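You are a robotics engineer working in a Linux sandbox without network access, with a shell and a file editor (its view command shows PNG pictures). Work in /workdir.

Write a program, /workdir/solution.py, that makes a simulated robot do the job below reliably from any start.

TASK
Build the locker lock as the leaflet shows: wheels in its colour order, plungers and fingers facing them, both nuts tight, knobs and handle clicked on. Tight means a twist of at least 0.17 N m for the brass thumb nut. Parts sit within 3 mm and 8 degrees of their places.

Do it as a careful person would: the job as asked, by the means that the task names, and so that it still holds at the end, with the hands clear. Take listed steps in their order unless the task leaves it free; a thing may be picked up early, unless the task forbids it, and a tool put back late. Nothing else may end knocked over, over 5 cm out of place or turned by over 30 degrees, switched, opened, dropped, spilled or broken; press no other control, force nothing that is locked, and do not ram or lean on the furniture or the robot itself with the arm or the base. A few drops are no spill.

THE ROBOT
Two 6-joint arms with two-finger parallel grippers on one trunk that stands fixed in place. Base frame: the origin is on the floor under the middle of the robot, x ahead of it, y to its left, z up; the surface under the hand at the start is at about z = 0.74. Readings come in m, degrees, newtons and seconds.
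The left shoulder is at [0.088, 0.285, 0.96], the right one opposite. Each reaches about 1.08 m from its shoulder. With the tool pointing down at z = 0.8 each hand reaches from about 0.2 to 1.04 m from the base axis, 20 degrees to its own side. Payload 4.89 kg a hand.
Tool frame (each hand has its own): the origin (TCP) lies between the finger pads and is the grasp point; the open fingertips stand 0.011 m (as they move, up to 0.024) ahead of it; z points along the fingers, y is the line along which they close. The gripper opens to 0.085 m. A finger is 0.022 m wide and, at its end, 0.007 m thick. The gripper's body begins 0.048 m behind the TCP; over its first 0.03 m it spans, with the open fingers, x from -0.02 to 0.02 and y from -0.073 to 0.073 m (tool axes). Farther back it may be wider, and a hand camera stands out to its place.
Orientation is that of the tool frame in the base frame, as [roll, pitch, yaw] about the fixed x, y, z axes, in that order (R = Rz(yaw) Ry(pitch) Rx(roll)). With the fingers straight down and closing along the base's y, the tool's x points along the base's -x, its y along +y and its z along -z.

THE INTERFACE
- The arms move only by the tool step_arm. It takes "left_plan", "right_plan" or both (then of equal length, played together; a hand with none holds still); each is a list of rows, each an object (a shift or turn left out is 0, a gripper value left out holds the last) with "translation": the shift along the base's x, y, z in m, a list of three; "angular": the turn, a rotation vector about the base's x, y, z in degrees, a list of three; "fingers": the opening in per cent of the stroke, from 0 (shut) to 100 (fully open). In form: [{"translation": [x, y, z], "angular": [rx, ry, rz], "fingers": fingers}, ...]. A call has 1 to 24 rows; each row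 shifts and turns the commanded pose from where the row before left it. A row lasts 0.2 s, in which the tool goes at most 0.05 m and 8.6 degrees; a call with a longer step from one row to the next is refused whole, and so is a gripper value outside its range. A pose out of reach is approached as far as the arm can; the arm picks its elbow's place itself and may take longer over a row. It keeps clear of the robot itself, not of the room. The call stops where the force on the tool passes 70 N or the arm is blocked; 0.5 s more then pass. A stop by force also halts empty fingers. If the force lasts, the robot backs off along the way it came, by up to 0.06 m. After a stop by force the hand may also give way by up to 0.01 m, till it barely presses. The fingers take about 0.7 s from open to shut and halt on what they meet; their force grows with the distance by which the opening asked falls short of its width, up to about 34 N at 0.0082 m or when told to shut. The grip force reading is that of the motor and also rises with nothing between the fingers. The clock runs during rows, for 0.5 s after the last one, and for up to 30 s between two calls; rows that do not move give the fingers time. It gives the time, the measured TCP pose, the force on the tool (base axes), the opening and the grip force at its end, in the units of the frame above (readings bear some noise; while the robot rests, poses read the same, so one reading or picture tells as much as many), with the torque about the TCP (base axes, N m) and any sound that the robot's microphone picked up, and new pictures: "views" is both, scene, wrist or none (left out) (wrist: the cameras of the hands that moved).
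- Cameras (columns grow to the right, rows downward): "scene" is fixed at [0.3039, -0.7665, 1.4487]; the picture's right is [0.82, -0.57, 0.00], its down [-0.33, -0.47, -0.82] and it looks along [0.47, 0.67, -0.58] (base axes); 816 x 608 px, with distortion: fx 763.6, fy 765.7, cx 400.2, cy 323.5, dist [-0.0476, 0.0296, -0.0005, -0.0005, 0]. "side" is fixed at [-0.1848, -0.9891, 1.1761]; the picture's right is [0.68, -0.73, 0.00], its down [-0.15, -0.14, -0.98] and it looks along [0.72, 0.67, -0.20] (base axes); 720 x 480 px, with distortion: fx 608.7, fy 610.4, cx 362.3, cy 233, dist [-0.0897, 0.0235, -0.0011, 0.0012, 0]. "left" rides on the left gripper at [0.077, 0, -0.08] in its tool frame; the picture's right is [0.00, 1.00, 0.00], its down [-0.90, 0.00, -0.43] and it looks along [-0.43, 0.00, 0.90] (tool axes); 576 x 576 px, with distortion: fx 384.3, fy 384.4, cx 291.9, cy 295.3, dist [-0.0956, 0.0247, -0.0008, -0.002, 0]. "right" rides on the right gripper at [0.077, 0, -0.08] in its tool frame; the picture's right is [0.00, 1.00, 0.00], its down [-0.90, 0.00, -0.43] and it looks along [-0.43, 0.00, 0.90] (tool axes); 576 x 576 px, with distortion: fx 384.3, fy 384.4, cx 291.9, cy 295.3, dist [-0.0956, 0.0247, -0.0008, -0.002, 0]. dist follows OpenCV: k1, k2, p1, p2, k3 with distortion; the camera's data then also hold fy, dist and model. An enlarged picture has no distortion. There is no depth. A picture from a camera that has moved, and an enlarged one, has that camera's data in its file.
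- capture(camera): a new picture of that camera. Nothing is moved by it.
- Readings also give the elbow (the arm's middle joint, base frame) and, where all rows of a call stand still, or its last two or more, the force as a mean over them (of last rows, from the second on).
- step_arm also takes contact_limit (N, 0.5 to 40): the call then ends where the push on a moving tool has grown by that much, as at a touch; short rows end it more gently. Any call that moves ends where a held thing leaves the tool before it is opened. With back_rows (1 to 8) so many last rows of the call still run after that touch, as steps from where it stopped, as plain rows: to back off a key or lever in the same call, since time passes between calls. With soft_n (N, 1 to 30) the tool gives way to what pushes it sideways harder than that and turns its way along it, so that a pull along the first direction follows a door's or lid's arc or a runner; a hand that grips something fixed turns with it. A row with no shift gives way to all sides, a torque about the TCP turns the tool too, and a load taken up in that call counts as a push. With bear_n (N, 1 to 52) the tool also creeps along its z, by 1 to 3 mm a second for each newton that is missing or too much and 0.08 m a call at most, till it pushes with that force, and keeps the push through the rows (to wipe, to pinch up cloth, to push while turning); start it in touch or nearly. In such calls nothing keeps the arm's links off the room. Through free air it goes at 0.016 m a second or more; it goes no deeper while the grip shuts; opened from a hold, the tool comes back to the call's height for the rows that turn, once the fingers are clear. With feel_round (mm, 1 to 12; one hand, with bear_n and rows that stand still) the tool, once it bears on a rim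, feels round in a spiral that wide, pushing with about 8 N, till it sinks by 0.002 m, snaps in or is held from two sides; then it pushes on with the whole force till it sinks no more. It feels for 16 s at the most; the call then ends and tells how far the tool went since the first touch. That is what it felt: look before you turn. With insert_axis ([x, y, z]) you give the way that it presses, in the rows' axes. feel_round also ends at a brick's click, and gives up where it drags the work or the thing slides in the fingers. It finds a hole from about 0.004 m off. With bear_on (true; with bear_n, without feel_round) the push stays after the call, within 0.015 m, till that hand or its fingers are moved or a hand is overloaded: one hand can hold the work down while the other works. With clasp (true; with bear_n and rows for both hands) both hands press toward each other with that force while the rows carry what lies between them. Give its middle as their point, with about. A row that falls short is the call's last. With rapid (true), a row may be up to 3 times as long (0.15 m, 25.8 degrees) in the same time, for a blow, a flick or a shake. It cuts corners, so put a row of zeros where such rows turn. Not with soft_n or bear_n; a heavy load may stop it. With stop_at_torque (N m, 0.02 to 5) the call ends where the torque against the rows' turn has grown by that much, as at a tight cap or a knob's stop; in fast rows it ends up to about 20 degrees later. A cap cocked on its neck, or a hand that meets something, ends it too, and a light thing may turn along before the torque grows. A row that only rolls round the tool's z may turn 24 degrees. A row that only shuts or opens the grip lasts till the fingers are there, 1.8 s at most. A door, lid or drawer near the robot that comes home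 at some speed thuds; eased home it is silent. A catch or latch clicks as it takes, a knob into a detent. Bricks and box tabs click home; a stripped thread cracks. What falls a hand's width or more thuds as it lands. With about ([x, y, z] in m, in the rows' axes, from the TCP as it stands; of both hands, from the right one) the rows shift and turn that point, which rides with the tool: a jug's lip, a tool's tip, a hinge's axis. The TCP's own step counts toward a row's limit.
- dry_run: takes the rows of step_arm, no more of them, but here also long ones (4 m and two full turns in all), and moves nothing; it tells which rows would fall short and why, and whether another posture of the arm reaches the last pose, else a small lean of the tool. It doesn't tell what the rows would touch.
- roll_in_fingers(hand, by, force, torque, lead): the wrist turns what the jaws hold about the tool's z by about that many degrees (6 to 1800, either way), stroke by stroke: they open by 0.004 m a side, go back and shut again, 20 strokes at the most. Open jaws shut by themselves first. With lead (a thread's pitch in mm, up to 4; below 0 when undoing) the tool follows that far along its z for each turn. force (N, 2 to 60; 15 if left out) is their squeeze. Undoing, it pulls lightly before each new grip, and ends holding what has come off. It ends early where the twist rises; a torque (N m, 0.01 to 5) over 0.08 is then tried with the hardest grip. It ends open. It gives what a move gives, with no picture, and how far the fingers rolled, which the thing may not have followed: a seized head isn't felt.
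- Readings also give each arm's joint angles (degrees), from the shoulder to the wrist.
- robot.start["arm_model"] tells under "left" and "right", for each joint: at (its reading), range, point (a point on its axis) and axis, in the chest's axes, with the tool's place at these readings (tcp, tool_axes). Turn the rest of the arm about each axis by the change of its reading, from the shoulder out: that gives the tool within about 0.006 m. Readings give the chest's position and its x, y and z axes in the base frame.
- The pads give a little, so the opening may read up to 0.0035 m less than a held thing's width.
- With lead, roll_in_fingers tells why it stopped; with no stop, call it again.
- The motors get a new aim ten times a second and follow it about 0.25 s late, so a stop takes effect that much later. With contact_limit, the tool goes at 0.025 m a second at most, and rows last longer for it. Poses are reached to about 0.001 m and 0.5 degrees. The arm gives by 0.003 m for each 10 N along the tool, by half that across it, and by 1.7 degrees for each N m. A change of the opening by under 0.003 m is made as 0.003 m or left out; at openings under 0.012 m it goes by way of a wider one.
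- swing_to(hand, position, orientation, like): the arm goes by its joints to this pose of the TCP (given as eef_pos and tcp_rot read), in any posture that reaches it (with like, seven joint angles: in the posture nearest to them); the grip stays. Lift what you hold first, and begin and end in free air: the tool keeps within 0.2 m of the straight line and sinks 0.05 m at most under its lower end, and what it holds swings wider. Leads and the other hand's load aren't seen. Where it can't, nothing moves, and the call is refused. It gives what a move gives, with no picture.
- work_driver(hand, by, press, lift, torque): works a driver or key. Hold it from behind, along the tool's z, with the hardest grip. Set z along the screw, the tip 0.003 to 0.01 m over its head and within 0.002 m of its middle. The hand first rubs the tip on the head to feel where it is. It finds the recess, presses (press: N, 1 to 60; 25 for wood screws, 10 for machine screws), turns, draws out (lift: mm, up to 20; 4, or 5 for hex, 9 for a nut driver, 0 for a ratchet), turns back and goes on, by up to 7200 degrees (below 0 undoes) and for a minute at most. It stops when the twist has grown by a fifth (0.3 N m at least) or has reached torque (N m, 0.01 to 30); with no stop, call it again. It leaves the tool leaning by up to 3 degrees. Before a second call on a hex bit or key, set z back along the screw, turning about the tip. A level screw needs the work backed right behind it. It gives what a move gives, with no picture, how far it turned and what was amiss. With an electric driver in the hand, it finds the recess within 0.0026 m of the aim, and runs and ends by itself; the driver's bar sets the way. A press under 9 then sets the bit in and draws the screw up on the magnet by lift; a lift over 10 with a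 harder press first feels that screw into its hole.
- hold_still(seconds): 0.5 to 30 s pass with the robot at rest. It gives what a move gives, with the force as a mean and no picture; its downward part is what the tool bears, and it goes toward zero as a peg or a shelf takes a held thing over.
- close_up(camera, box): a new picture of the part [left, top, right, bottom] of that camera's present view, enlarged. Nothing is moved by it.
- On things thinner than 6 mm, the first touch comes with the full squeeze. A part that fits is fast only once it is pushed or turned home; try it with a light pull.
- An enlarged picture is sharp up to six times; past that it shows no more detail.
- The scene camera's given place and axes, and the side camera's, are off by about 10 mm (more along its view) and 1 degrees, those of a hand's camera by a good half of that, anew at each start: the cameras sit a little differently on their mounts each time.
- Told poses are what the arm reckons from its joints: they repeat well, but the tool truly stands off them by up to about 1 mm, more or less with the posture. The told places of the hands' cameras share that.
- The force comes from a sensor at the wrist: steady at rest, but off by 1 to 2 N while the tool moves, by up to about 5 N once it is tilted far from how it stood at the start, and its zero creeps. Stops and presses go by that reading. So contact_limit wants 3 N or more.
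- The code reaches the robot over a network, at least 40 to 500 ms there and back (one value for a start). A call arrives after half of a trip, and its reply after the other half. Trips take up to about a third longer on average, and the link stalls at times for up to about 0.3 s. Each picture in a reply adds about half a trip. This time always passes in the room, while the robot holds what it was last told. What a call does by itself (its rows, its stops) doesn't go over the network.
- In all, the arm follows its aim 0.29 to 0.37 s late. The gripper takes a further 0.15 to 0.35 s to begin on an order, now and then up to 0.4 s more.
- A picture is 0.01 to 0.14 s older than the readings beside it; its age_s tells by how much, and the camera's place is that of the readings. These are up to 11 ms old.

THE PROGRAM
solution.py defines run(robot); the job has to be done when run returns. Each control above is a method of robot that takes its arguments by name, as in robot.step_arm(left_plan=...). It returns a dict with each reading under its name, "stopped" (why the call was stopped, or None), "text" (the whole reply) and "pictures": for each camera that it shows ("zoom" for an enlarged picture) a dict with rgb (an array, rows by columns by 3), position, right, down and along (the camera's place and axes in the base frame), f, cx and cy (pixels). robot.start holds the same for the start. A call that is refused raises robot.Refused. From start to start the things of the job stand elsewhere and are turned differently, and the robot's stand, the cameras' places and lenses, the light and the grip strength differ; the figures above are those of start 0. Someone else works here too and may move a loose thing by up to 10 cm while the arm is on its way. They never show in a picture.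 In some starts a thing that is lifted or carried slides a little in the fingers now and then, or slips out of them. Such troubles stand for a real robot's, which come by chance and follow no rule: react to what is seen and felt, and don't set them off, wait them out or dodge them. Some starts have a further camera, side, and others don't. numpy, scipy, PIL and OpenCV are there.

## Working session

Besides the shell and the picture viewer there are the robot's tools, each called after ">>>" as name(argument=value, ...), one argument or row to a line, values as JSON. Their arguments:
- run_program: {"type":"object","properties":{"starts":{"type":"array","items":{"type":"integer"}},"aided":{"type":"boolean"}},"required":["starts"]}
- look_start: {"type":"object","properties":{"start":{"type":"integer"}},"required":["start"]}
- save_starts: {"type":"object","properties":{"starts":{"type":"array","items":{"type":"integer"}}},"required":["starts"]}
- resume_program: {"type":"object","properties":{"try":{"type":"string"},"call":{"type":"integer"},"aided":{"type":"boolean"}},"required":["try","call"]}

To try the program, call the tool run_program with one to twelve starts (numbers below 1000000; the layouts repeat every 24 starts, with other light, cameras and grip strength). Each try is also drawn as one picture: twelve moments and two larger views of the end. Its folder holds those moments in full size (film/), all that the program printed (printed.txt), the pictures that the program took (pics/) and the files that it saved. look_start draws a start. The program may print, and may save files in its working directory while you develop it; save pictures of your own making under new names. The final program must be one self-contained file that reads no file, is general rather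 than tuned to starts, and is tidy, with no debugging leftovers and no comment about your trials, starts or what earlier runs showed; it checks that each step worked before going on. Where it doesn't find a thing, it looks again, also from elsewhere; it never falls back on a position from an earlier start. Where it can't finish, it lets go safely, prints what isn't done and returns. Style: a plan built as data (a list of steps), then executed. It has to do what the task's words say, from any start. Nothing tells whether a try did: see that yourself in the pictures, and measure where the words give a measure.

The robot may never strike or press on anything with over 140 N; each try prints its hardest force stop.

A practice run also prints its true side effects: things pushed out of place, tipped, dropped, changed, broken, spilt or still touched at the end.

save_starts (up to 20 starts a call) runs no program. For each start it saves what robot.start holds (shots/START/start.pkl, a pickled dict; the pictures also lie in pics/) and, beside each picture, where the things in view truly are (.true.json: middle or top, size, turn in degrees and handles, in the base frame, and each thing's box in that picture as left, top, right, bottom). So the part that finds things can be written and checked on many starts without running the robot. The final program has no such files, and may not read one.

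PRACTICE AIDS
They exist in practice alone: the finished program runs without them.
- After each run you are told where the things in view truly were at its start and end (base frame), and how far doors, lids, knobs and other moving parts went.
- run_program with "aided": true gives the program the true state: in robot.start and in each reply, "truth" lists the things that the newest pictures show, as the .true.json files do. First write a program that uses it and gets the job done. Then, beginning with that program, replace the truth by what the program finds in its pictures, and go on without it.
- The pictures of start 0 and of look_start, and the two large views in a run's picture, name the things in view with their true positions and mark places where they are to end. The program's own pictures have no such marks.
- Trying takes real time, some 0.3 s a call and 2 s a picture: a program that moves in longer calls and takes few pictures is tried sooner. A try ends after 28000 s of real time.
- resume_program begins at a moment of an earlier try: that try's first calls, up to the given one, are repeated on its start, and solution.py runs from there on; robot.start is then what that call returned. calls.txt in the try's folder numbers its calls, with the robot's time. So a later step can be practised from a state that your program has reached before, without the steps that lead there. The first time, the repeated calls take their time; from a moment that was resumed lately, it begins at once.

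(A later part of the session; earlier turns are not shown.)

```bash
cd /workdir && ls src dev && wc -l src/*.py && cat src/a_geom.py src/b_parts.py
```

```text
dev:
build.sh
cal6.py
common.py
d1.py
d10.py
d11.py
d2.py
d3.py
d4.py
d5.py
d6.py
d7.py
d8.py
d9.py
exlib.py
g1.py
g2.py
g3.py
g4.py
held.py
idx.py
lg.sh
p1.py
p2.py
pfit.py
rec.py
res.sh
sb.sh
show.py
slides.py
st.py
state.py
stats.py
sub.py
x1.py
x2.py
x3.py
x4.py
yawtrace.py

src:
a_geom.py
b_parts.py
c_vision.py
d_find.py
e_arm.py
f_bench.py
g_plan.py
h_survey.py
i_work.py
j_steps.py
  225 src/a_geom.py
  163 src/b_parts.py
  235 src/c_vision.py
  150 src/d_find.py
  159 src/e_arm.py
   77 src/f_bench.py
  168 src/g_plan.py
  244 src/h_survey.py
  222 src/i_work.py
  100 src/j_steps.py
 1743 total
"""Builds the locker lock from its loose parts, with the two hand cameras and the wrist force sensors.

Lengths are in millimetres and angles in degrees; metres appear only where the robot is spoken to.
"""
import functools
import itertools
from dataclasses import dataclass, replace

import cv2
import numpy as np
from scipy import ndimage
from scipy.spatial.transform import Rotation

TABLE_Z = 740.0
UP = np.array([0.0, 0.0, 1.0])


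# ---------------------------------------------------------------- poses

def turn(rotvec):
    return cv2.Rodrigues(np.radians(np.asarray(rotvec, float)))[0]


def turn_of(rotation):
    return Rotation.from_matrix(rotation[:3, :3]).as_rotvec(degrees=True)


def pose(position=(0, 0, 0), rotation=None):
    out = np.eye(4)
    out[:3, 3] = position
    if rotation is not None:
        out[:3, :3] = rotation
    return out


def flat(x, y, z, yaw=0.0):
    return pose((x, y, z), turn((0, 0, yaw)))


def inverse(t):
    return pose(-t[:3, :3].T @ t[:3, 3], t[:3, :3].T)


def apply(t, points):
    return np.asarray(points, float) @ t[:3, :3].T + t[:3, 3]


def shifted(t, by):
    return pose(by) @ t


def raised(t, by):
    return shifted(t, by * UP)


def nudged(t, x):
    """The pose t, shifted by x[:3] and turned about its own origin by x[3:], both in the outer axes."""
    return pose(t[:3, 3] + x[:3], turn(x[3:6]) @ t[:3, :3])


def difference(a, b):
    """The nudge that takes the pose b to the pose a."""
    return np.r_[(a - b)[:3, 3], turn_of(a[:3, :3] @ b[:3, :3].T)]


def yaw_of(t):
    return np.degrees(np.arctan2(t[1, 0] - t[0, 1], t[0, 0] + t[1, 1]))


def lean_of(t):
    return np.degrees(np.arccos(np.clip(t[..., 2, 2], -1, 1)))


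def wrap(angle):
    return (angle + 180.0) % 360.0 - 180.0


def heading(angle):
    angle = np.radians(angle)
    return np.stack([np.cos(angle), np.sin(angle), np.zeros_like(angle)], -1)


def bearing(v):
    return np.degrees(np.arctan2(v[..., 1], v[..., 0]))


def apart(a, b):
    """Level distance between two poses."""
    return np.linalg.norm(a[:2, 3] - b[:2, 3])


# ---------------------------------------------------------------- shapes

def corners(low, high):
    return np.array(list(itertools.product(*zip(low, high))))


def circle(x, y, z, r, step):
    a = np.linspace(0, 2 * np.pi, max(12, int(2 * np.pi * r / step)), endpoint=False)
    c, s = np.cos(a), np.sin(a)
    return np.column_stack([x + r * c, y + r * s, z + 0 * a, -s, c, 0 * a])


def segment(a, b, step):
    a, b = np.asarray(a, float), np.asarray(b, float)
    length = np.linalg.norm(b - a)
    n = max(1, int(min(length, 8 * np.sqrt(length)) / step))
    t = (np.arange(n)[:, None] + 0.5) / n
    return np.hstack([a + t * (b - a), np.tile((b - a) / length, (n, 1))])


def around(shape, at, margin):
    return apply(at, corners(shape.low - margin, shape.high + margin))


class Lathe:
    """A round solid about an upright axis; its profile lists (radius, height) from the foot up."""

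    def __init__(self, profile, x=0.0, y=0.0):
        self.r, self.z = np.array(profile, float).T
        self.x, self.y = x, y
        self.low = np.array([x - self.r.max(), y - self.r.max(), self.z[0]])
        self.high = np.array([x + self.r.max(), y + self.r.max(), self.z[-1]])

    def distance(self, p):
        out = np.hypot(p[..., 0] - self.x, p[..., 1] - self.y) - np.interp(p[..., 2], self.z, self.r)
        return np.maximum(out, np.maximum(self.z[0] - p[..., 2], p[..., 2] - self.z[-1]))

    def hull(self, margin=0.0):
        rings = zip(self.r + margin, self.z + np.linspace(-margin, margin, len(self.z)))
        return np.vstack([circle(self.x, self.y, z, r, r / 4)[:, :3] for r, z in rings])

    def edges(self, eye, step):
        out = [circle(self.x, self.y, z, r, step) for r, z in zip(self.r, self.z)]
        away, towards = np.hypot(eye[0] - self.x, eye[1] - self.y), bearing(eye[:2] - (self.x, self.y))
        for r0, r1, z0, z1 in zip(self.r, self.r[1:], self.z, self.z[1:]):
            cos = (r0 + (r1 - r0) * (eye[2] - z0) / (z1 - z0)) / max(away, 1e-6)
            if abs(cos) < 1 and z1 - z0 > 1.5:
                for side in (-1, 1):
                    d = heading(towards + side * np.degrees(np.arccos(cos)))
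                    out.append(segment(r0 * d + (self.x, self.y, z0), r1 * d + (self.x, self.y, z1), step))
        return out


class Rod:
    """A round solid that points along -y at the height z; its profile lists (radius, -y)."""

    def __init__(self, profile, z):
        self.lathe, self.at = Lathe(profile), pose((0, 0, z), turn((90, 0, 0)))
        self.low, self.high = np.sort(apply(self.at, [self.lathe.low, self.lathe.high]), axis=0)

    def distance(self, p):
        return self.lathe.distance(apply(inverse(self.at), p))

    def hull(self, margin=0.0):
        return apply(self.at, self.lathe.hull(margin))

    def edges(self, eye, step):
        flanks = self.lathe.edges(apply(inverse(self.at), eye), step / 2)[len(self.lathe.r):]
        return [np.hstack([apply(self.at, e[:, :3]), e[:, 3:] @ self.at[:3, :3].T]) for e in flanks]


class Block:
    """A box along the axes, given by its three spans."""

    def __init__(self, xs, ys, zs):
        self.low, self.high = np.sort(np.array([xs, ys, zs], float), axis=1).T

    def distance(self, p):
        return np.maximum(self.low - p, p - self.high).max(-1)

    def hull(self, margin=0.0):
        return corners(self.low - margin, self.high + margin)

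    def edges(self, eye, step):
        ends = self.hull()
        return [segment(ends[i], ends[i | bit], step) for i in range(8) for bit in (1, 2, 4) if not i & bit]


class Shape:
    """Solids, with the round holes (x, y, z, radius) and straight lines that show on them."""

    def __init__(self, solids, holes=(), lines=()):
        self.solids, self.holes, self.lines = solids, holes, lines
        ends = np.vstack([(s.low, s.high) for s in solids] + list(lines))
        self.low, self.high = ends.min(0), ends.max(0)
        self.middle = (self.low + self.high) / 2
        self.radius = np.linalg.norm(self.high - self.low) / 2

    def distance(self, p):
        return np.min([s.distance(p) for s in self.solids], axis=0)

    def hull(self, margin=0.0):
        return np.vstack([s.hull(margin) for s in self.solids])

    def edges(self, eye, step):
        """Rows of (point, direction) along every edge, hidden or not."""
        out = [e for s in self.solids for e in s.edges(eye, step)]
        return np.vstack(out + [circle(*h, step) for h in self.holes] + [segment(a, b, step) for a, b in self.lines])

    @functools.lru_cache
    def skin(self, step):
        """Points on the surface, about a step apart."""
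        out = [self.hull()]
        for s in self.solids:
            ticks = [np.linspace(a, b, int((b - a) / step) + 2) for a, b in zip(s.low, s.high)]
            points = np.stack(np.meshgrid(*ticks), -1).reshape(-1, 3)
            out.append(points[np.abs(s.distance(points) + 0.25 * step) < 0.26 * step])
        return np.vstack(out)

    def hides(self, points, eye, margin=-0.05):
        """Which of the points lie behind this shape, as seen from the eye."""
        rays = eye - points
        rays /= np.linalg.norm(rays, axis=1, keepdims=True)
        slope = 1 / np.where(np.abs(rays) < 1e-9, 1e-9, rays)
        hidden = np.zeros(len(points), bool)
        for s in self.solids:
            a, b = (s.low - margin - points) * slope, (s.high + margin - points) * slope
            near, far = np.maximum(np.minimum(a, b).max(1), 0), np.maximum(a, b).min(1)
            hit = np.flatnonzero((near < far) & ~hidden)
            if len(hit) and not isinstance(s, Block):
                along = np.linspace(near[hit], far[hit], 16).T[..., None]
                hit = hit[s.distance(points[hit, None] + along * rays[hit, None]).min(1) < margin]
            hidden[hit] = True
        return hidden


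# ---------------------------------------------------------------- the lock and its parts
# Every shape stands on z = 0 and is drawn as it sits in the lock: x along the lock, y towards the sockets.

FLOOR = 22.0
STUDS_X = (-148.0, 148.0)
WHEELS_X = (-98.0, -36.0, 26.0)
CAM_X = 92.0
SOCKETS_Y = 35.0
FENCE_Y = -34.0


def lock_base():
    def pin(x, y, top):
        return Lathe([(2.95, FLOOR), (2.95, top - 4), (1.8, top)], x, y)

    rim = (FLOOR, 28)
    solids = [Block((-174, 174), (-66, 66), (0, 18)), Block((-168, 168), (-52, 52), (18, FLOOR)),
              Block((-168, 168), (-52, -49), rim), Block((-168, CAM_X - 9), (49, 52), rim),
              Block((CAM_X + 9, 168), (49, 52), rim), *[pin(x, 0, 52) for x in (*WHEELS_X, CAM_X)]]
    for k, stud in zip((-1, 1), STUDS_X):
        solids += [Block((165 * k, 168 * k), (-52, 52), rim), Lathe([(3, FLOOR), (3, 59), (2, 60)], stud),
                   pin(WHEELS_X[1] + 82 * k, FENCE_Y, 38)]
        for x in WHEELS_X:
            solids += [Block((x + 8.7 * k, x + 11.2 * k), (SOCKETS_Y - 9.2, SOCKETS_Y + 9.2), (FLOOR, 27.7)),
                       Block((x - 8.7, x + 8.7), (SOCKETS_Y + 6.7 * k, SOCKETS_Y + 9.2 * k), (FLOOR, 27.7))]
    return Shape(solids, [(160 * i, 60 * j, 19.4, 3.9) for i in (-1, 1) for j in (-1, 1)])


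def sleeve(height):
    return Shape([Lathe([(9, 0.3), (9, height - 0.6), (8.4, height)])], [(0, 0, height, 4.55)])


TABLE = Shape([Block((-600, 600), (-350, 450), (-0.2, 0))])
BASE = lock_base()
WHEEL = Shape([Lathe([(19, 0), (19, 4.2)]), Lathe([(7, 4.2), (7, 29.2), (6.2, 30)])], [(0, 0, 30, 3.45)])
SPRING = Shape([Block((-7.95, 7.95), (-5.9, 5.9), (1.4, 18.1)), Rod([(2.6, 6), (1.5, 13.9), (0.7, 15.1)], 11.3)])
CAM = Shape([Lathe([(13, 0), (13, 7)]), Lathe([(6.8, 7), (6.8, 39)]), Block((-7.5, 7.5), (10, 61.3), (0, 4.2))],
            [(0, 0, 39, 3.35)])
FENCE = Shape([Block((-92, 92), (-8, 8), (0, 14)), *[Block((x - 2, x + 2), (8, 13.8), (9, 13.8)) for x in (-62, 0, 62)]],
              [(x, 0, 14, 3.5) for x in (-82, 82)])
COVER = Shape([Block((-163, 163), (-28, 28), (0, 6))],
              [(x, 0, 6, 3.45) for x in STUDS_X] + [(x, 0, 6, 7.5) for x in (*WHEELS_X, CAM_X)])
STICKS = Shape([Block((-105, 105), (-3, 3), (-14, -11)),  # what the loose cover lies on
                *[Block((105 * k, 121 * k), (-37, 37), (-14, 0)) for k in (-1, 1)]])
NUT = Shape([Lathe([(11.9, 0), (11.9, 11), (11.3, 11.6)])], [(0, 0, 11.6, 3.35)])
KNOB = Shape([Lathe([(12.8, 0), (12.8, 12), (12.25, 17), (10.5, 20)])])
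HANDLE = Shape([Lathe([(11.5, 0), (11.5, 12.5), (10, 15.2)]), Block((-5.3, 5.3), (-24.3, 24.3), (15.6, 28))])


@dataclass(frozen=True)
class Hold:
    """Where the fingers take a part."""
    width: float
    low: float  # the fingertips' least height over the part's foot
    across: tuple = tuple(range(0, 360, 15))  # the bearings along which they may close
    along: tuple = (0,)  # places on the part's x
    cants: tuple = (0,)  # how far the pads may stand out of plumb
    skews: tuple = (0,)  # how far they may stand askew
    squares_up: bool = True  # whether the squeeze turns the part true to the pads
    cost: float = 0.0


@dataclass(frozen=True)
class Mark:
    """The notch or line that shows how a round part is turned."""
    bearing: float
    radii: tuple
    half_width: float
    height: float


@dataclass(eq=False)
class Kind:
    """What is known of one sort of part."""
    name: str
    shape: Shape
    tone: tuple  # its colour less the table's, see tones()
    holds: list
    period: float = 0.0  # the turn after which its outline repeats; 0 if it is round
    mark: Mark = None

    @property
    def reversible(self):
        """Whether it fits either way up."""
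        return not self.period and not self.mark


def wheel(colour, tone, notch):
    return Kind(f"{colour} wheel", WHEEL, tone, [Hold(14, 10)], mark=Mark(notch, (15, 18.4), 2.5, 4.2))


def either_way(*values):
    return tuple(sorted({k * value for value in values for k in (-1, 1)}))


KINDS = {kind.name: kind for kind in [
    Kind("spacer", sleeve(20), (0.46, 0.37, -0.35), [Hold(18, 7.5)]),
    Kind("collar", sleeve(9), (-0.14, -0.24, 0.35), [Hold(18, 1.3)]),
    wheel("red", (0.88, -0.26, -1.0), 54),
    wheel("yellow", (0.09, 0.67, 0.0), 270),
    wheel("blue", (-0.6, -0.75, -0.5), 126),
    Kind("click spring", SPRING, (-0.61, 0.06, -0.3), period=360,
         holds=[Hold(16, 7.5, either_way(90)), Hold(20, 4, either_way(53, 127), cost=6)]),
    Kind("cam", CAM, (-0.09, -0.16, -0.1), [Hold(13.6, 15)], period=360),
    Kind("fence", FENCE, (0.15, 0.85, -0.25), period=360,
         holds=[Hold(16, 7.3, (0, 180), either_way(20, 25, 31, 37)),
                Hold(16, 1.5, (0, 180), either_way(20, 31, 42), either_way(0, 10, 15, 20), cost=0.5),
                Hold(16, 1.5, (0, 180), either_way(27, 35), skews=either_way(15, 25, 35, 45), cost=1)]),
    Kind("cover", COVER, (-0.9, -0.25, 0.0), period=360,
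         holds=[Hold(56, -3 - cant, (0, 180), either_way(5, 15, 25), either_way(cant), squares_up=False)
                for cant in range(0, 10, 3)]),
    Kind("nut", NUT, (0.14, 0.75, -0.1), [Hold(23.8, 2)]),
    Kind("handle", HANDLE, (-0.09, -0.16, 0.0), period=180,
         holds=[Hold(10.6, 17, either_way(90)), Hold(23, 2, either_way(68, 112), cost=6)]),
    Kind("knob", KNOB, (-0.1, -0.22, -1.0), [Hold(25.6, 3)], mark=Mark(90, (4, 10), 1.1, 20)),
]}

# The leaflet is drawn in the plane of its card: x to the right, y up the page.
LEAFLET = Shape([Block((-210, 210), (0, 299), (-0.2, 0))],
                lines=[((x, 9.5, 0), (x, 270.5, 0)) for x in (-201, -67, 67, 201)]
                + [((-201, y, 0), (201, y, 0)) for y in (9.5, 96.5, 183.5, 270.5)])
LEAFLET_STANCE = pose((0, 0, 4.5), turn((60, 0, 0)))
LEAFLET_STAND = Shape([Block((-212, 212), (y - 2, 190), (0, 6 + 1.73 * (y + 5))) for y in range(0, 150, 5)])
DRAWN_WHEELS = [(101.5, 236.5, 0), (122, 234, 0), (142.5, 231.5, 0)]  # in the third panel, over their pins


# ---------------------------------------------------------------- the hand's shape, in the tool's frame

STROKE = 85.0
CAMERA_AND_WRIST = Shape([Block((40, 112), (-25, 25), (-125, -64)), Lathe([(62, -240), (62, -100), (45, -72)])])


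def fingertip(opening):
    """How far the fingertips stand ahead of the TCP; they swing on links as the hand opens."""
    return np.sqrt(57.5 ** 2 - (opening / 2 - 5.5) ** 2) - 33.0


@functools.lru_cache
def hand_shape(opening):
    y, z = opening / 2, fingertip(opening)
    solids = [Block((-20, 20), (-73, 73), (-110, z - 60))]
    for k in (-1, 1):
        solids += [Block((-11, 11), (k * y, k * (y + 7.5)), (z - 38, z)),
                   Block((-8, 8), (k * (y + 7), k * (y + 16)), (z - 38, z - 9)),
                   Block((-19, 19), (k * y, k * (y + 38)), (z - 60, z - 38))]
    return Shape(solids)


def pad_lines():
    """The edges of the open finger pads that the hand's camera sees."""
    lines = []
    for k in (-1, 1):
        face, rubber, back = k * 42.55, k * 44.0, k * 49.3
        lines += [((11, rubber, -26.5), (11, rubber, 8)), ((11, back, -26.5), (11, back, 8)),
                  ((11, rubber, -26.5), (11, back, -26.5)), ((-11, face, -26.5), (-11, face, 8)),
                  ((-8, face, 11), (8, face, 11))]
    return Shape([], lines=lines)


PADS = pad_lines()
HAND_CORNERS = np.vstack([CAMERA_AND_WRIST.hull(), hand_shape(STROKE).hull()])
```

```bash
cd /workdir && cat src/c_vision.py
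```

```text
# ---------------------------------------------------------------- fitting shapes to pictures

EDGE = 0.12  # the contrast, in log brightness, from which an edge counts as clear
FINE = (1.0, 0.6, 0.35, 0.2, 0.2)  # how far to look for edges, round by round
COARSE = (3.0, 2.0, 2.0, 1.4, 1.0, *FINE)


def camera_pose(picture):
    axes = np.column_stack([picture["right"], picture["down"], picture["along"]])
    return pose(1000 * np.asarray(picture["position"]), Rotation.from_matrix(axes).as_matrix())


class View:
    """An enlarged picture of a hand camera.

    `tool` and `camera` are the poses that it was taken from, `doubt` is how far the latter may be off.
    """

    def __init__(self, picture, tool, camera, doubt, opening):
        self.rgb = np.ascontiguousarray(picture["rgb"][..., :3], np.uint8)
        self.k = np.array([[picture["f"], 0, picture["cx"]], [0, picture["f"], picture["cy"]], [0, 0, 1.0]])
        self.tool, self.camera, self.doubt = tool, camera, doubt
        self.hand = hand_shape(opening)
        self.accounted = np.zeros(self.rgb.shape[:2], np.uint8)
        self._slopes = {}

    def pixels(self, in_camera):
        q = in_camera @ self.k.T
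        return q[..., :2] / np.maximum(q[..., 2:], 1.0)

    def project(self, points):
        return self.pixels(apply(inverse(self.camera), points))

    def on_level(self, uv, z):
        """Where the rays of these pixels meet the level z."""
        uv = np.asarray(uv, float)
        rays = np.concatenate([uv, np.ones_like(uv[..., :1])], -1) @ (self.camera[:3, :3] @ np.linalg.inv(self.k)).T
        return self.camera[:3, 3] + rays * (z - self.camera[2, 3]) / np.minimum(rays[..., 2:], -1e-3)

    def scale(self, point):
        """Pixels to the millimetre at a point."""
        return self.k[0, 0] / max(apply(inverse(self.camera), point)[2], 20.0)

    def shows(self, uv, border=3):
        size = np.array(self.rgb.shape[1::-1])
        return ((uv > border) & (uv < size - 1 - border)).all(-1)

    def shadow(self, things, margin):
        """A mask of the pixels that the (shape, pose) pairs cover."""
        mask = np.zeros(self.rgb.shape[:2], np.uint8)
        for shape, at in things:
            for s in shape.solids:
                hull = apply(inverse(self.camera) @ at, s.hull(margin))
                if hull[:, 2].max() > 5:
                    hull[:, 2] = np.maximum(hull[:, 2], 10)
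                    cv2.fillConvexPoly(mask, cv2.convexHull(self.pixels(hull).astype(np.int32)), 1)
        return mask

    def open_at(self, uv):
        """Which pixels are in the picture and clear of the hand."""
        return self.shows(uv, 6) & (sample(self.shadow([(self.hand, self.tool)], self.doubt), uv) == 0)

    def screened(self, points, screens, margin=0.8):
        """Which points any of the (shape, pose) pairs keeps from view."""
        hidden = np.zeros(len(points), bool)
        for shape, at in screens:
            back = inverse(at)
            hidden |= shape.hides(apply(back, points), apply(back, self.camera[:3, 3]), margin)
        return hidden

    def colours(self, points):
        return sample(self.rgb, self.project(points)).astype(float)

    def slopes(self, blur):
        """Contrast across columns and across rows, for each colour, at this blur in pixels."""
        if blur not in self._slopes:
            soft = cv2.GaussianBlur(np.log(self.rgb.astype(np.float32) + 25), (0, 0), blur)
            gain = 2.5 * np.hypot(blur, 0.8) / 8
            self._slopes[blur] = (gain * cv2.Sobel(soft, -1, 1, 0), gain * cv2.Sobel(soft, -1, 0, 1))
        return self._slopes[blur]

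    def contrast(self, uv, normals, blur):
        gx, gy = self.slopes(blur)
        return np.linalg.norm(sample(gx, uv) * normals[..., :1] + sample(gy, uv) * normals[..., 1:], axis=-1)

    def outline(self, shape, in_camera, step, screens=(), whole=False):
        """The shape's edge points that are in view: in its own frame, as pixels, and their normals there.

        With whole, those outside the picture or behind the hand are kept.
        """
        eye = inverse(in_camera)[:3, 3]
        edges = shape.edges(eye, step)
        if not whole:
            edges = edges[self.shows(self.pixels(apply(in_camera, edges[:, :3])))]
            screens = screens if shape is PADS else [*screens, (self.hand, self.tool)]
        edges = edges[~shape.hides(edges[:, :3], eye)]
        edges = edges[~self.screened(apply(self.camera @ in_camera, edges[:, :3]), screens)]
        uv = self.pixels(apply(in_camera, edges[:, :3]))
        along = self.pixels(apply(in_camera, edges[:, :3] + 0.05 * edges[:, 3:])) - uv
        return edges[:, :3], uv, along[:, ::-1] * (1, -1) / (np.linalg.norm(along, axis=1, keepdims=True) + 1e-9)

    def account_for(self, things, radius):
        """Marks the pixels within a radius of the edges of these (shape, pose) pairs as telling nothing new."""
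        for n, (shape, at) in enumerate(things):
            _, uv, _ = self.outline(shape, inverse(self.camera) @ at, 0.5, things[:n] + things[n + 1:])
            self.accounted[tuple(np.rint(uv).astype(int).T[::-1])] = 1
        self.accounted = cv2.dilate(self.accounted, disc(int(np.ceil(radius))))

    def clarity(self, uv, normals, scale):
        """From 0 to 1, how plainly the picture has an edge at each outline point."""
        spots = uv[:, None] + np.linspace(-1, 1, 5)[:, None] * max(1.0, 0.25 * scale) * normals[:, None]
        across = self.contrast(spots, normals[:, None], 1.0)
        along = self.contrast(spots, normals[:, None, ::-1] * (1, -1), 1.0)
        return np.clip(((across - 1.5 * along).max(1) - 0.04) / EDGE, 0, 1)

    def support(self, shape, at, screens=()):
        """The share of the shape's outline, from 0 to 1, under which the picture has an edge."""
        _, uv, normals = self.outline(shape, inverse(self.camera) @ at, 1.0, screens)
        return float(self.clarity(uv, normals, self.scale(apply(at, shape.middle))).mean()) if len(uv) >= 12 else 0.0

    def evidence(self, shape, at, screens):
        """Like support, but what is hidden or accounted for counts as little better than chance."""
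        points, uv, normals = self.outline(shape, inverse(self.camera) @ at, 1.0, whole=True)
        clear = self.clarity(uv, normals, 2 * self.scale(apply(at, shape.middle)))
        clear[sample(self.accounted, uv) > 0] *= 0.4
        return float(np.where(self.open_at(uv) & ~self.screened(apply(at, points), screens), clear, 0.3).mean())


def disc(radius):
    return cv2.getStructuringElement(cv2.MORPH_ELLIPSE, (2 * radius + 1,) * 2)


def sample(image, uv):
    spots = np.asarray(uv, np.float32).reshape(-1, 2)
    rows = np.pad(spots, ((0, -len(spots) % 256 + 256), (0, 0))).reshape(-1, 256, 2)
    out = cv2.remap(image, rows, None, cv2.INTER_LINEAR, borderMode=cv2.BORDER_REPLICATE)
    return out.reshape(-1, *image.shape[2:])[:len(spots)].reshape(*np.shape(uv)[:-1], *image.shape[2:])


def nearest_edges(view, uv, normals, reach):
    """For each outline point: how far along its normal the likeliest edge lies, and how clear that is."""
    blur = 1.0 if reach < 5 else 2.0
    steps = np.linspace(-2 * reach, 2 * reach, 2 * int(3 * reach / blur) + 3)
    c = view.contrast(uv[:, None] + steps[:, None] * normals[:, None], normals[:, None], blur)
    before, here, after = c[:, :-2], c[:, 1:-1], c[:, 2:]
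    merit = (here >= before) * (here > after) * here ** 2 / (here ** 2 + EDGE ** 2)
    best = np.arange(len(c)), (merit * np.exp(-0.5 * (steps[1:-1] / reach) ** 2)).argmax(1)
    between = 0.5 * (after - before)[best] / np.maximum((2 * here - before - after)[best], 1e-6)
    return steps[best[1] + 1] + np.clip(between, -1, 1) * (steps[1] - steps[0]), merit[best]


def fit(sights, placed, spread, reaches):
    """Finds the unknowns x that lay outlines on their edges.

    sights: (view, shape, step, screens) each. placed(x): each shape's pose in its view's camera.
    spread: how far each unknown may be from zero. reaches: how far to look for edges, round by round.
    """
    spread = np.asarray(spread, float)
    x, free = np.zeros(len(spread)), np.flatnonzero(spread)
    for reach in reaches:
        poses = placed(x)
        trials = [placed(x + 0.01 * np.eye(len(x))[i]) for i in free]
        parts = []
        for n, (view, shape, step, screens) in enumerate(sights):
            points, uv, normals = view.outline(shape, poses[n], step, screens)
            if len(points) >= 8:
                pixels = max(1.2, reach * view.k[0, 0] / np.median(apply(poses[n], points)[:, 2]))
                off, clear = nearest_edges(view, uv, normals, pixels)
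                moves = [((view.pixels(apply(t[n], points)) - uv) * normals).sum(1) / 0.01 for t in trials]
                parts.append(np.column_stack([clear, np.column_stack([off, *moves]) / pixels]))
        if not parts:
            break
        table = np.vstack(parts)
        clear, off, moves = table[:, 0], table[:, 1], table[:, 2:]
        change = np.zeros(len(free))
        for width in (1.5, 0.8, 0.5, 0.5):
            weighted = moves.T * clear / (1 + ((off - moves @ change) / width) ** 2)
            change = np.linalg.solve(weighted @ moves + np.diag(spread[free] ** -2),
                                     weighted @ off - x[free] * spread[free] ** -2)
        x[free] += change
    return x


def refine(views, shape, at, spread, reaches=FINE, screens=(), step=1.0, axes=np.eye(3)):
    """The pose near `at` that fits the views best; spread gives the freedom along and about each of the axes."""
    def moved(x):
        return nudged(at, (x.reshape(2, 3) @ axes).ravel())

    backs = [inverse(view.camera) for view in views]
    return moved(fit([(view, shape, step, screens) for view in views], lambda x: backs @ moved(x), spread, reaches))


def top_view(view, image, middle, half, cell, z):
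    """The image laid on the level z round a point: columns along the base's x, rows along its y."""
    ticks = (np.arange(2 * half + 1) - half) * cell
    points = np.dstack([*np.meshgrid(middle[0] + ticks, middle[1] + ticks), np.full((len(ticks),) * 2, z)])
    uv = view.project(points)
    return sample(image, uv), uv


def matches(view, shape, poses, span, cell):
    """For each of the poses, a map of how well it matches when it is slid over the level by up to span."""
    middle = apply(poses[0], shape.middle)
    soft = cv2.GaussianBlur(np.log(view.rgb.astype(np.float32) + 25), (0, 0), max(0.6, 0.7 * cell * view.scale(middle)))
    outlines = []
    for at in poses:
        _, uv, normals = view.outline(shape, inverse(view.camera) @ at, 1.5 * cell, whole=True)
        spots = view.on_level(uv, middle[2])
        along = view.on_level(uv + normals[:, ::-1] * (1, -1), middle[2]) - spots
        outlines.append((np.rint((spots - middle)[:, :2] / cell).astype(int), 2 * np.arctan2(along[:, 1], along[:, 0])))
    size = min(max(np.abs(spots).max(initial=1) for spots, _ in outlines), int(3 * shape.radius / cell))
    level, uv = top_view(view, soft, middle, size + int(np.ceil(span / cell)), cell, middle[2])
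    gx, gy = 0.3 * cv2.Sobel(level, -1, 1, 0), 0.3 * cv2.Sobel(level, -1, 0, 1)
    xx, yy, xy = (gx * gx).sum(2), (gy * gy).sum(2), (gx * gy).sum(2)
    counts = view.open_at(uv) & (sample(view.accounted, uv) == 0)
    grain = (np.dstack([yy - xx, -2 * xy]) * (counts / (xx + yy + EDGE ** 2))[..., None]).astype(np.float32)
    for spots, angles in outlines:
        template = np.zeros((2 * size + 1, 2 * size + 1, 2), np.float32)
        columns, rows = (np.clip(spots, -size, size) + size).T
        np.add.at(template, (rows, columns), np.column_stack([np.cos(angles), np.sin(angles)]))
        yield cv2.matchTemplate(grain, template, cv2.TM_CCORR) / max(len(spots), 10)


def peak(match, cell):
    """The height of a map's peak, and its shift from the map's middle."""
    _, height, _, spot = cv2.minMaxLoc(match)
    return height, np.r_[(np.array(spot) - len(match) // 2) * cell, 0]


def search(view, shape, poses, span, cell):
    """Slides each of the poses over the level to where it matches best, and ranks them as (match, pose)."""
    peaks = [peak(match, cell) for match in matches(view, shape, poses, span, cell)]
    return sorted([(match, shifted(at, shift)) for at, (match, shift) in zip(poses, peaks)], key=lambda item: -item[0])
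```

```bash
cd /workdir && cat src/d_find.py src/e_arm.py
```

```text
# ---------------------------------------------------------------- telling the parts from the table and from each other

def tones(rgb):
    """Red against green, green against blue, and brightness, all as logarithms."""
    r, g, b = np.moveaxis(np.log(np.asarray(rgb, np.float32) + 6), -1, 0)
    return np.stack([r - g, g - b, g], -1)


def oddness(difference):
    """How far a difference of tones goes beyond what grain and shade do to the wood; over 1 is a thing."""
    return np.linalg.norm(difference / (0.09, 0.12, 0.8), axis=-1)


def patches(view, free):
    """(pixels, tone) of each patch, within the mask, that does not look like the table round it."""
    if free.sum() < 500:
        return []
    seen = tones(cv2.GaussianBlur(view.rgb, (0, 0), 1.0))
    seen[~free] = np.median(seen[free], axis=0)
    ground = ndimage.median_filter(cv2.resize(seen, (48, 48), interpolation=cv2.INTER_AREA), (11, 11, 1))
    seen -= cv2.resize(ground, free.shape[::-1])
    odd = ndimage.binary_opening(ndimage.binary_closing((oddness(seen) > 1) & free, iterations=2), iterations=2)
    labels, count = ndimage.label(odd)
    core = ndimage.binary_erosion(odd, iterations=2)
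    return [(np.argwhere(labels == n)[:, ::-1], np.median(seen[core & (labels == n)], axis=0)) for n in range(1, count + 1)]


def turned_to_mark(view, kind, at):
    """The pose of a round part, turned to where both sides of its mark are seen; None if they are not."""
    mark, angles = kind.mark, np.arange(360)
    out, across = (heading(angles + a)[:, None, None] for a in (0, 90))
    points = np.linspace(*mark.radii, 8)[:, None] * out + mark.height * UP
    points = points + np.array([-mark.half_width, mark.half_width])[:, None, None] * across
    uv = view.project(apply(at, points))
    along = view.project(apply(at, points + out)) - uv
    normals = along[..., ::-1] * (1, -1) / np.linalg.norm(along, axis=-1, keepdims=True)
    hidden = kind.shape.hides(points.reshape(-1, 3) + 0.6 * UP, apply(inverse(at), view.camera[:3, 3]), 0.4)
    blur = max(1, round(0.25 * view.scale(at[:3, 3])))
    edge = view.contrast(uv, normals, blur) - view.contrast(uv, normals[..., ::-1] * (1, -1), blur)
    edge = np.maximum(edge, 0) * (view.open_at(uv) & ~hidden.reshape(edge.shape))
    clear = (edge / (edge + EDGE)).mean(2).min(1)
    return at @ flat(0, 0, 0, clear.argmax() - mark.bearing) if clear.max() > 0.3 else None


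def likely_poses(view, kind, spot, span):
    """(support, pose) for the best ways in which a part may stand within span of a spot, the best first."""
    shape = kind.shape
    cell = float(np.clip(shape.radius / 45, 0.5, 3.0))
    yaws = np.linspace(0, kind.period, int(kind.period * shape.radius / cell / 120) + 1, endpoint=False)
    ranked = [at for _, at in search(view, shape, [flat(*spot, yaw) @ pose(-shape.middle * (1, 1, 0)) for yaw in yaws], span, cell)]
    starts = ranked[:1] + [at for at in ranked if kind.period > 180 and abs(wrap(yaw_of(at) - yaw_of(ranked[0]))) > 150][:1]
    reaches = (2 * cell, cell, 0.6, 0.35, 0.2, 0.2)
    fits = [refine([view], shape, at, (3, 3, 0, 0, 0, 5 if kind.period else 0), reaches) for at in starts]
    return sorted([(view.support(shape, at), at) for at in fits], key=lambda item: -item[0])


def recognise(view, kinds, spot, area):
    """(kind, pose) of the part that stands near the spot; None unless its kind and its turn are both plain."""
    found = []
    for kind in kinds:
        if area > 8 * kind.shape.radius or kind.shape.radius < 50:
            level = TABLE_Z - STICKS.low[2] * (kind.shape is COVER)
            found += [(*item, kind) for item in likely_poses(view, kind, (*spot[:2], level), 6 + kind.shape.radius / 2)]
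    found.sort(key=lambda item: -item[0])
    if not found or found[0][0] < 0.58 or (len(found) > 1 and found[0][0] - found[1][0] < 0.03):
        return None
    _, at, kind = found[0]
    at = turned_to_mark(view, kind, at) if kind.mark else at
    return None if at is None else (kind, at)


def attitudes(kind, step):
    """Two lists of rotations, a step apart about the plumb line: those of a part that stands, and all the others."""
    if not kind.period:
        leans = [(roll, 0) for roll in range(15, 91 if kind.reversible else 181, 15)]
    elif kind.shape.radius < 50:
        leans = [(roll, tilt) for tilt in np.arange(-90, 91, 22.5)
                 for roll in np.arange(0, 360, 22.5 if abs(tilt) < 40 else 45 if abs(tilt) < 90 else 360)]
    else:
        rolls = (0, 30, -30, 180) if kind.shape is COVER else range(0, 360, 45)
        leans = list(itertools.product(rolls, range(-20, 21, 10)))
    return ([turn(yaw * UP) for yaw in np.arange(0, kind.period or 1, step)],
            [turn(yaw * UP) @ turn((0, tilt, 0)) @ turn((roll, 0, 0)) for roll, tilt in leans for yaw in np.arange(0, 360, step)])


def gap_between(kind, a, b):
    """How far, at the most, a part moves from one pose to the other; the spin of a round part does not count."""
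    ends = corners(kind.shape.low, kind.shape.high) * (1 if kind.period else UP)
    return np.linalg.norm(apply(a, ends) - apply(b, ends), axis=1).max()


def guesses(views, shape, rotations, middle, span, cell):
    """The poses near a point, one for each rotation, that match all the views together; the best first."""
    poses, rises = [pose(middle, r) @ pose(-shape.middle) for r in rotations], np.arange(-30, 41, 2 + 2 * cell)
    ranked = []
    for at, *maps in zip(poses, *(matches(view, shape, poses, span, cell) for view in views)):
        peaks = []
        for rise in rises:
            total = 0
            for view, match in zip(views, maps):
                eye = view.camera[:3, 3] - middle
                k = 1 - rise / eye[2]
                total += cv2.warpAffine(match, np.c_[k * np.eye(2), (1 - k) * (eye[:2] / cell + len(match) // 2)], match.shape)
            match, shift = peak(total, cell)
            peaks.append((match, shift + rise * UP))
        match, shift = max(peaks, key=lambda item: item[0])
        ranked.append((match, shifted(at, shift)))
    return [at for _, at in sorted(ranked, key=lambda item: -item[0])]


def locate(views, kind, middle, span, known):
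    """The pose of a part that lies anyhow within span of a point, among known things; None if the views show none."""
    shape, found = kind.shape, [(0.5, None)]
    cell = float(np.clip(shape.radius / 16, 0.9, 3))
    for view in views:
        view.account_for(known, max(1.3, 0.8 * cell) * view.scale(middle))

    def try_out(at):
        at = refine(views, shape, at, (9, 9, 9, 15, 15, 15), (2 * cell, *COARSE), known, 1.5)
        if apply(at, shape.hull())[:, 2].min() > TABLE_Z - 3:
            found.append((np.mean([view.evidence(shape, at, known) for view in views]), at))
            print("     try", round(found[-1][0], 2), apply(at, shape.middle), round(lean_of(at)), round(yaw_of(at)))  #D
            found.sort(key=lambda item: -item[0])

    for rotations, count in zip(attitudes(kind, np.degrees(3.5 * cell / shape.radius)), (4, 14)):
        tried = []
        for at in guesses(views, shape, rotations, middle, span, cell):
            if len(tried) < count and all(gap_between(kind, at, other) > 4 * cell for other in tried):
                tried.append(at)
                try_out(at)
        best, body = found[0][1], (shape.solids[0].low + shape.solids[0].high) / 2
        for axis in () if best is None else np.eye(3):
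            try_out(best @ pose(body, turn(180 * axis)) @ pose(-body))
        if found[0][0] > 0.8:
            break
    at = found[0][1]
    return None if at is None else settled(views, kind, at)


def settled(views, kind, at):
    """Rids a found pose of a lean too slight to be real, and turns a round part to its mark."""
    if kind.reversible and lean_of(at) > 90:
        at = at @ pose(kind.shape.high[2] * UP, turn((180, 0, 0)))
    upright = flat(*apply(at, kind.shape.middle), yaw_of(at)) @ pose(-kind.shape.middle)
    if gap_between(kind, at, upright) < (1.6 if kind.period else 0.6) or lean_of(at) * kind.shape.radius < 130:
        at = raised(upright, (TABLE_Z - upright[2, 3]) * (upright[2, 3] < TABLE_Z + 3))
    marked = (turned_to_mark(view, kind, at) for view in views if kind.mark)
    return next((turned for turned in marked if turned is not None), at)


# ---------------------------------------------------------------- the arms

FULL_STRETCH = 817.0  # upper arm and forearm in line
WRIST_ASIDE = 134.0  # from the arm's plane to the wrist
WRIST_LINK = 100.0
TOOL_LENGTH = 242.0  # from the wrist to the TCP
ARM_RADIUS = 48.0
DOWN = np.diag([-1.0, 1.0, -1.0])


def tool_axes(yaw, lean=0.0, towards=0.0):
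    """Fingers down and the camera looking along yaw, then leaned so that the fingers point towards a bearing."""
    return turn(lean * heading(towards - 90)) @ turn((0, 0, yaw)) @ DOWN


@dataclass
class Posture:
    slack: np.ndarray  # what is left of the arm's stretch
    roll: np.ndarray  # the last joint, counter-clockwise seen from behind the tool
    room: np.ndarray  # the gap to the wall


class Arm:
    """One arm with its hand and camera."""

    def __init__(self, robot, name):
        self.robot, self.name = robot, name
        self.side = 1 if name == "left" else -1
        self.reply = robot.start
        self.offset = np.zeros(3)  # what the arm's own reckoning is short of
        self.shoulder = 1000 * (np.array(robot.start["arm_model"][name]["point"][0]) + robot.start["chest position"])
        self.lens = robot.start["pictures"][name]
        self.told_mount = inverse(self.tool) @ camera_pose(self.lens)
        self.mount, self.doubt = self.told_mount, 12.0
        self.wall = flat(0, 1e4, 0)  # its y points into the wall
        self.rest = pose((370, 310 * self.side, 1000), DOWN)
        self.lag = np.zeros(6)  # from the tool to the pose last commanded

    def reading(self, what):
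        return np.array(self.reply[f"{self.name}_{what}"], float)

    @property
    def tool(self):
        axes = Rotation.from_euler("xyz", self.reading("tcp_rot"), degrees=True).as_matrix()
        return pose(1000 * self.reading("eef_pos") + self.offset, axes)

    @property
    def aim(self):
        return nudged(self.tool, self.lag)

    @property
    def opening(self):
        return 1000 * float(self.reading("grip_width"))

    @property
    def force(self):
        return self.reading("ft_force")

    def posture(self, tool):
        """How the arm stands for a tool pose, or for an array of them."""
        x, z = tool[..., :3, 0], tool[..., :3, 2]
        wrist = tool[..., :3, 3] - TOOL_LENGTH * z - self.shoulder
        aside = np.degrees(np.arcsin(np.minimum(1.0, WRIST_ASIDE / np.linalg.norm(wrist[..., :2], axis=-1))))
        across = heading(bearing(wrist) + self.side * aside + 90)
        link = np.cross(z, across)
        link /= np.linalg.norm(link, axis=-1, keepdims=True) + 1e-9
        forearm_end = wrist - WRIST_LINK * link + self.side * WRIST_ASIDE * across
        roll = np.degrees(np.arctan2((np.cross(link, x) * z).sum(-1), -(link * x).sum(-1)))
        depth = inverse(self.wall)[1]
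        joints = (np.stack([wrist, forearm_end]) + self.shoulder) @ depth[:3] + depth[3]
        hand = (depth @ tool)[..., :3] @ HAND_CORNERS.T + (depth @ tool)[..., 3:]
        return Posture(FULL_STRETCH - np.linalg.norm(forearm_end, axis=-1), roll,
                       -np.maximum(joints.max(0) + ARM_RADIUS, hand.max(-1)))

    def reaches(self, tool, slack=3.0):
        posture = self.posture(tool)
        return (posture.slack > slack) & (np.abs(posture.roll) < 168) & (posture.room > 15) & (self.side * tool[..., 1, 3] > -250)

    def drawn_in(self, tool):
        """The nearest pose with these axes that is in reach and off the wall."""
        for _ in range(4):
            posture = self.posture(tool)
            if posture.slack > 2 and posture.room > 13:
                break
            inward = heading(bearing(self.shoulder - tool[:3, 3]))
            tool = shifted(tool, max(0.0, 2.5 - posture.slack) * inward - max(0.0, 14 - posture.room) * self.wall[:3, 1])
        return tool

    def eye_at(self, position, axes):
        """The tool pose that brings the camera to a position, as nearly as the arm can."""
        return self.drawn_in(pose(position - axes @ self.mount[:3, 3], axes))

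    def way(self, start, end, pace):
        """Poses from start to end, one for each row, turning the way that the last joint allows."""
        spin = yaw_of(end[:3, :3] @ start[:3, :3].T)
        spin += 360 * np.round((self.posture(end).roll - self.posture(start).roll - spin) / 360)
        rest = turn_of(turn((0, 0, -spin)) @ end[:3, :3] @ start[:3, :3].T)
        shift = end[:3, 3] - start[:3, 3]
        count = int(np.ceil(max(np.linalg.norm(shift) / pace, np.linalg.norm(rest + spin * UP) / 8.0, 1e-6)))
        return [self.drawn_in(pose(start[:3, 3] + t * shift, turn(t * spin * UP) @ turn(t * rest) @ start[:3, :3]))
                for t in np.arange(1, count) / count] + [end]

    def play(self, rows, **options):
        """Runs the rows; tells whether they ran to their end."""
        for batch in (rows[first:first + 24] for first in range(0, len(rows), 24)):
            aim = self.aim
            for row in batch:
                aim = nudged(aim, np.r_[1000 * np.array(row.get("translation", (0, 0, 0))), row.get("angular", (0, 0, 0))])
            self.reply = self.robot.step_arm(**{f"{self.name}_plan": batch}, **options)
            lag = difference(aim, self.tool)
            followed = not self.reply["stopped"] and "bear_n" not in options and np.linalg.norm(lag) < 4
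            self.lag = lag * followed * (1.0 if np.linalg.norm(self.force) > 2 else 0.75)
            if self.reply["stopped"]:
                return False
        return True

    def move(self, *goals, pace=46.0, opening=None, idle=1, **options):
        rows, here = [], self.aim
        for goal in goals:
            for there in self.way(here, goal, pace):
                shift, spin = there[:3, 3] - here[:3, 3], turn_of(there[:3, :3] @ here[:3, :3].T)
                count = int(max(np.linalg.norm(shift) / 49.5, np.linalg.norm(spin) / 8.5)) + 1
                rows += [{"translation": (shift / count / 1000).tolist(), "angular": (spin / count).tolist()}] * count
                here = there
        if opening is not None:
            rows[len(rows) // 2] = dict(rows[len(rows) // 2], fingers=100 * min(opening / STROKE, 1.0))
        return self.play(rows + [{}] * idle, **options)

    def roll(self, by, **options):
        """Turns the tool about its own z, clockwise seen from behind."""
        count = int(abs(by) / 23) + 1
        return self.play([{"angular": (self.tool[:3, 2] * by / count).tolist()}] * count + [{}], **options)

    def screw(self, by, torque, lead):
        """Turns what is between the fingers, stroke by stroke; tells whether the twist rose to the torque."""
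        self.reply = self.robot.roll_in_fingers(hand=self.name, by=by, torque=torque, lead=lead)
        self.lag = np.zeros(6)
        return "rose to the torque" in (self.reply["stopped"] or "")

    def fingers(self, opening):
        return self.play([{"fingers": 100 * float(np.clip(opening / STROKE, 0, 1))}])

    def look(self, points=None):
        """A picture that just holds the points, or the camera's whole view."""
        size = len(self.lens["rgb"])
        box = [0, 0, size, size]
        if points is not None:
            seen = apply(inverse(self.tool @ self.mount), points)
            rays = np.clip(seen[:, :2] / np.maximum(seen[:, 2:], 10), -1, 1)
            rays *= 1 + self.lens["dist"][0] * (rays ** 2).sum(1, keepdims=True)
            uv = np.clip(self.lens["f"] * rays + (self.lens["cx"], self.lens["cy"]), 0, size)
            half = int(np.clip(np.ptp(uv, axis=0).max() / 2, size / 12, size / 2))
            u, v = np.clip((uv.min(0) + uv.max(0)) / 2, half, size - half).astype(int).tolist()
            box = [u - half, v - half, u + half, v + half]
        picture = self.robot.close_up(camera=self.name, box=box)["pictures"]["zoom"]
        tool = shifted(camera_pose(picture) @ inverse(self.told_mount), self.offset)
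        return View(picture, tool, tool @ self.mount, self.doubt, self.opening)
```

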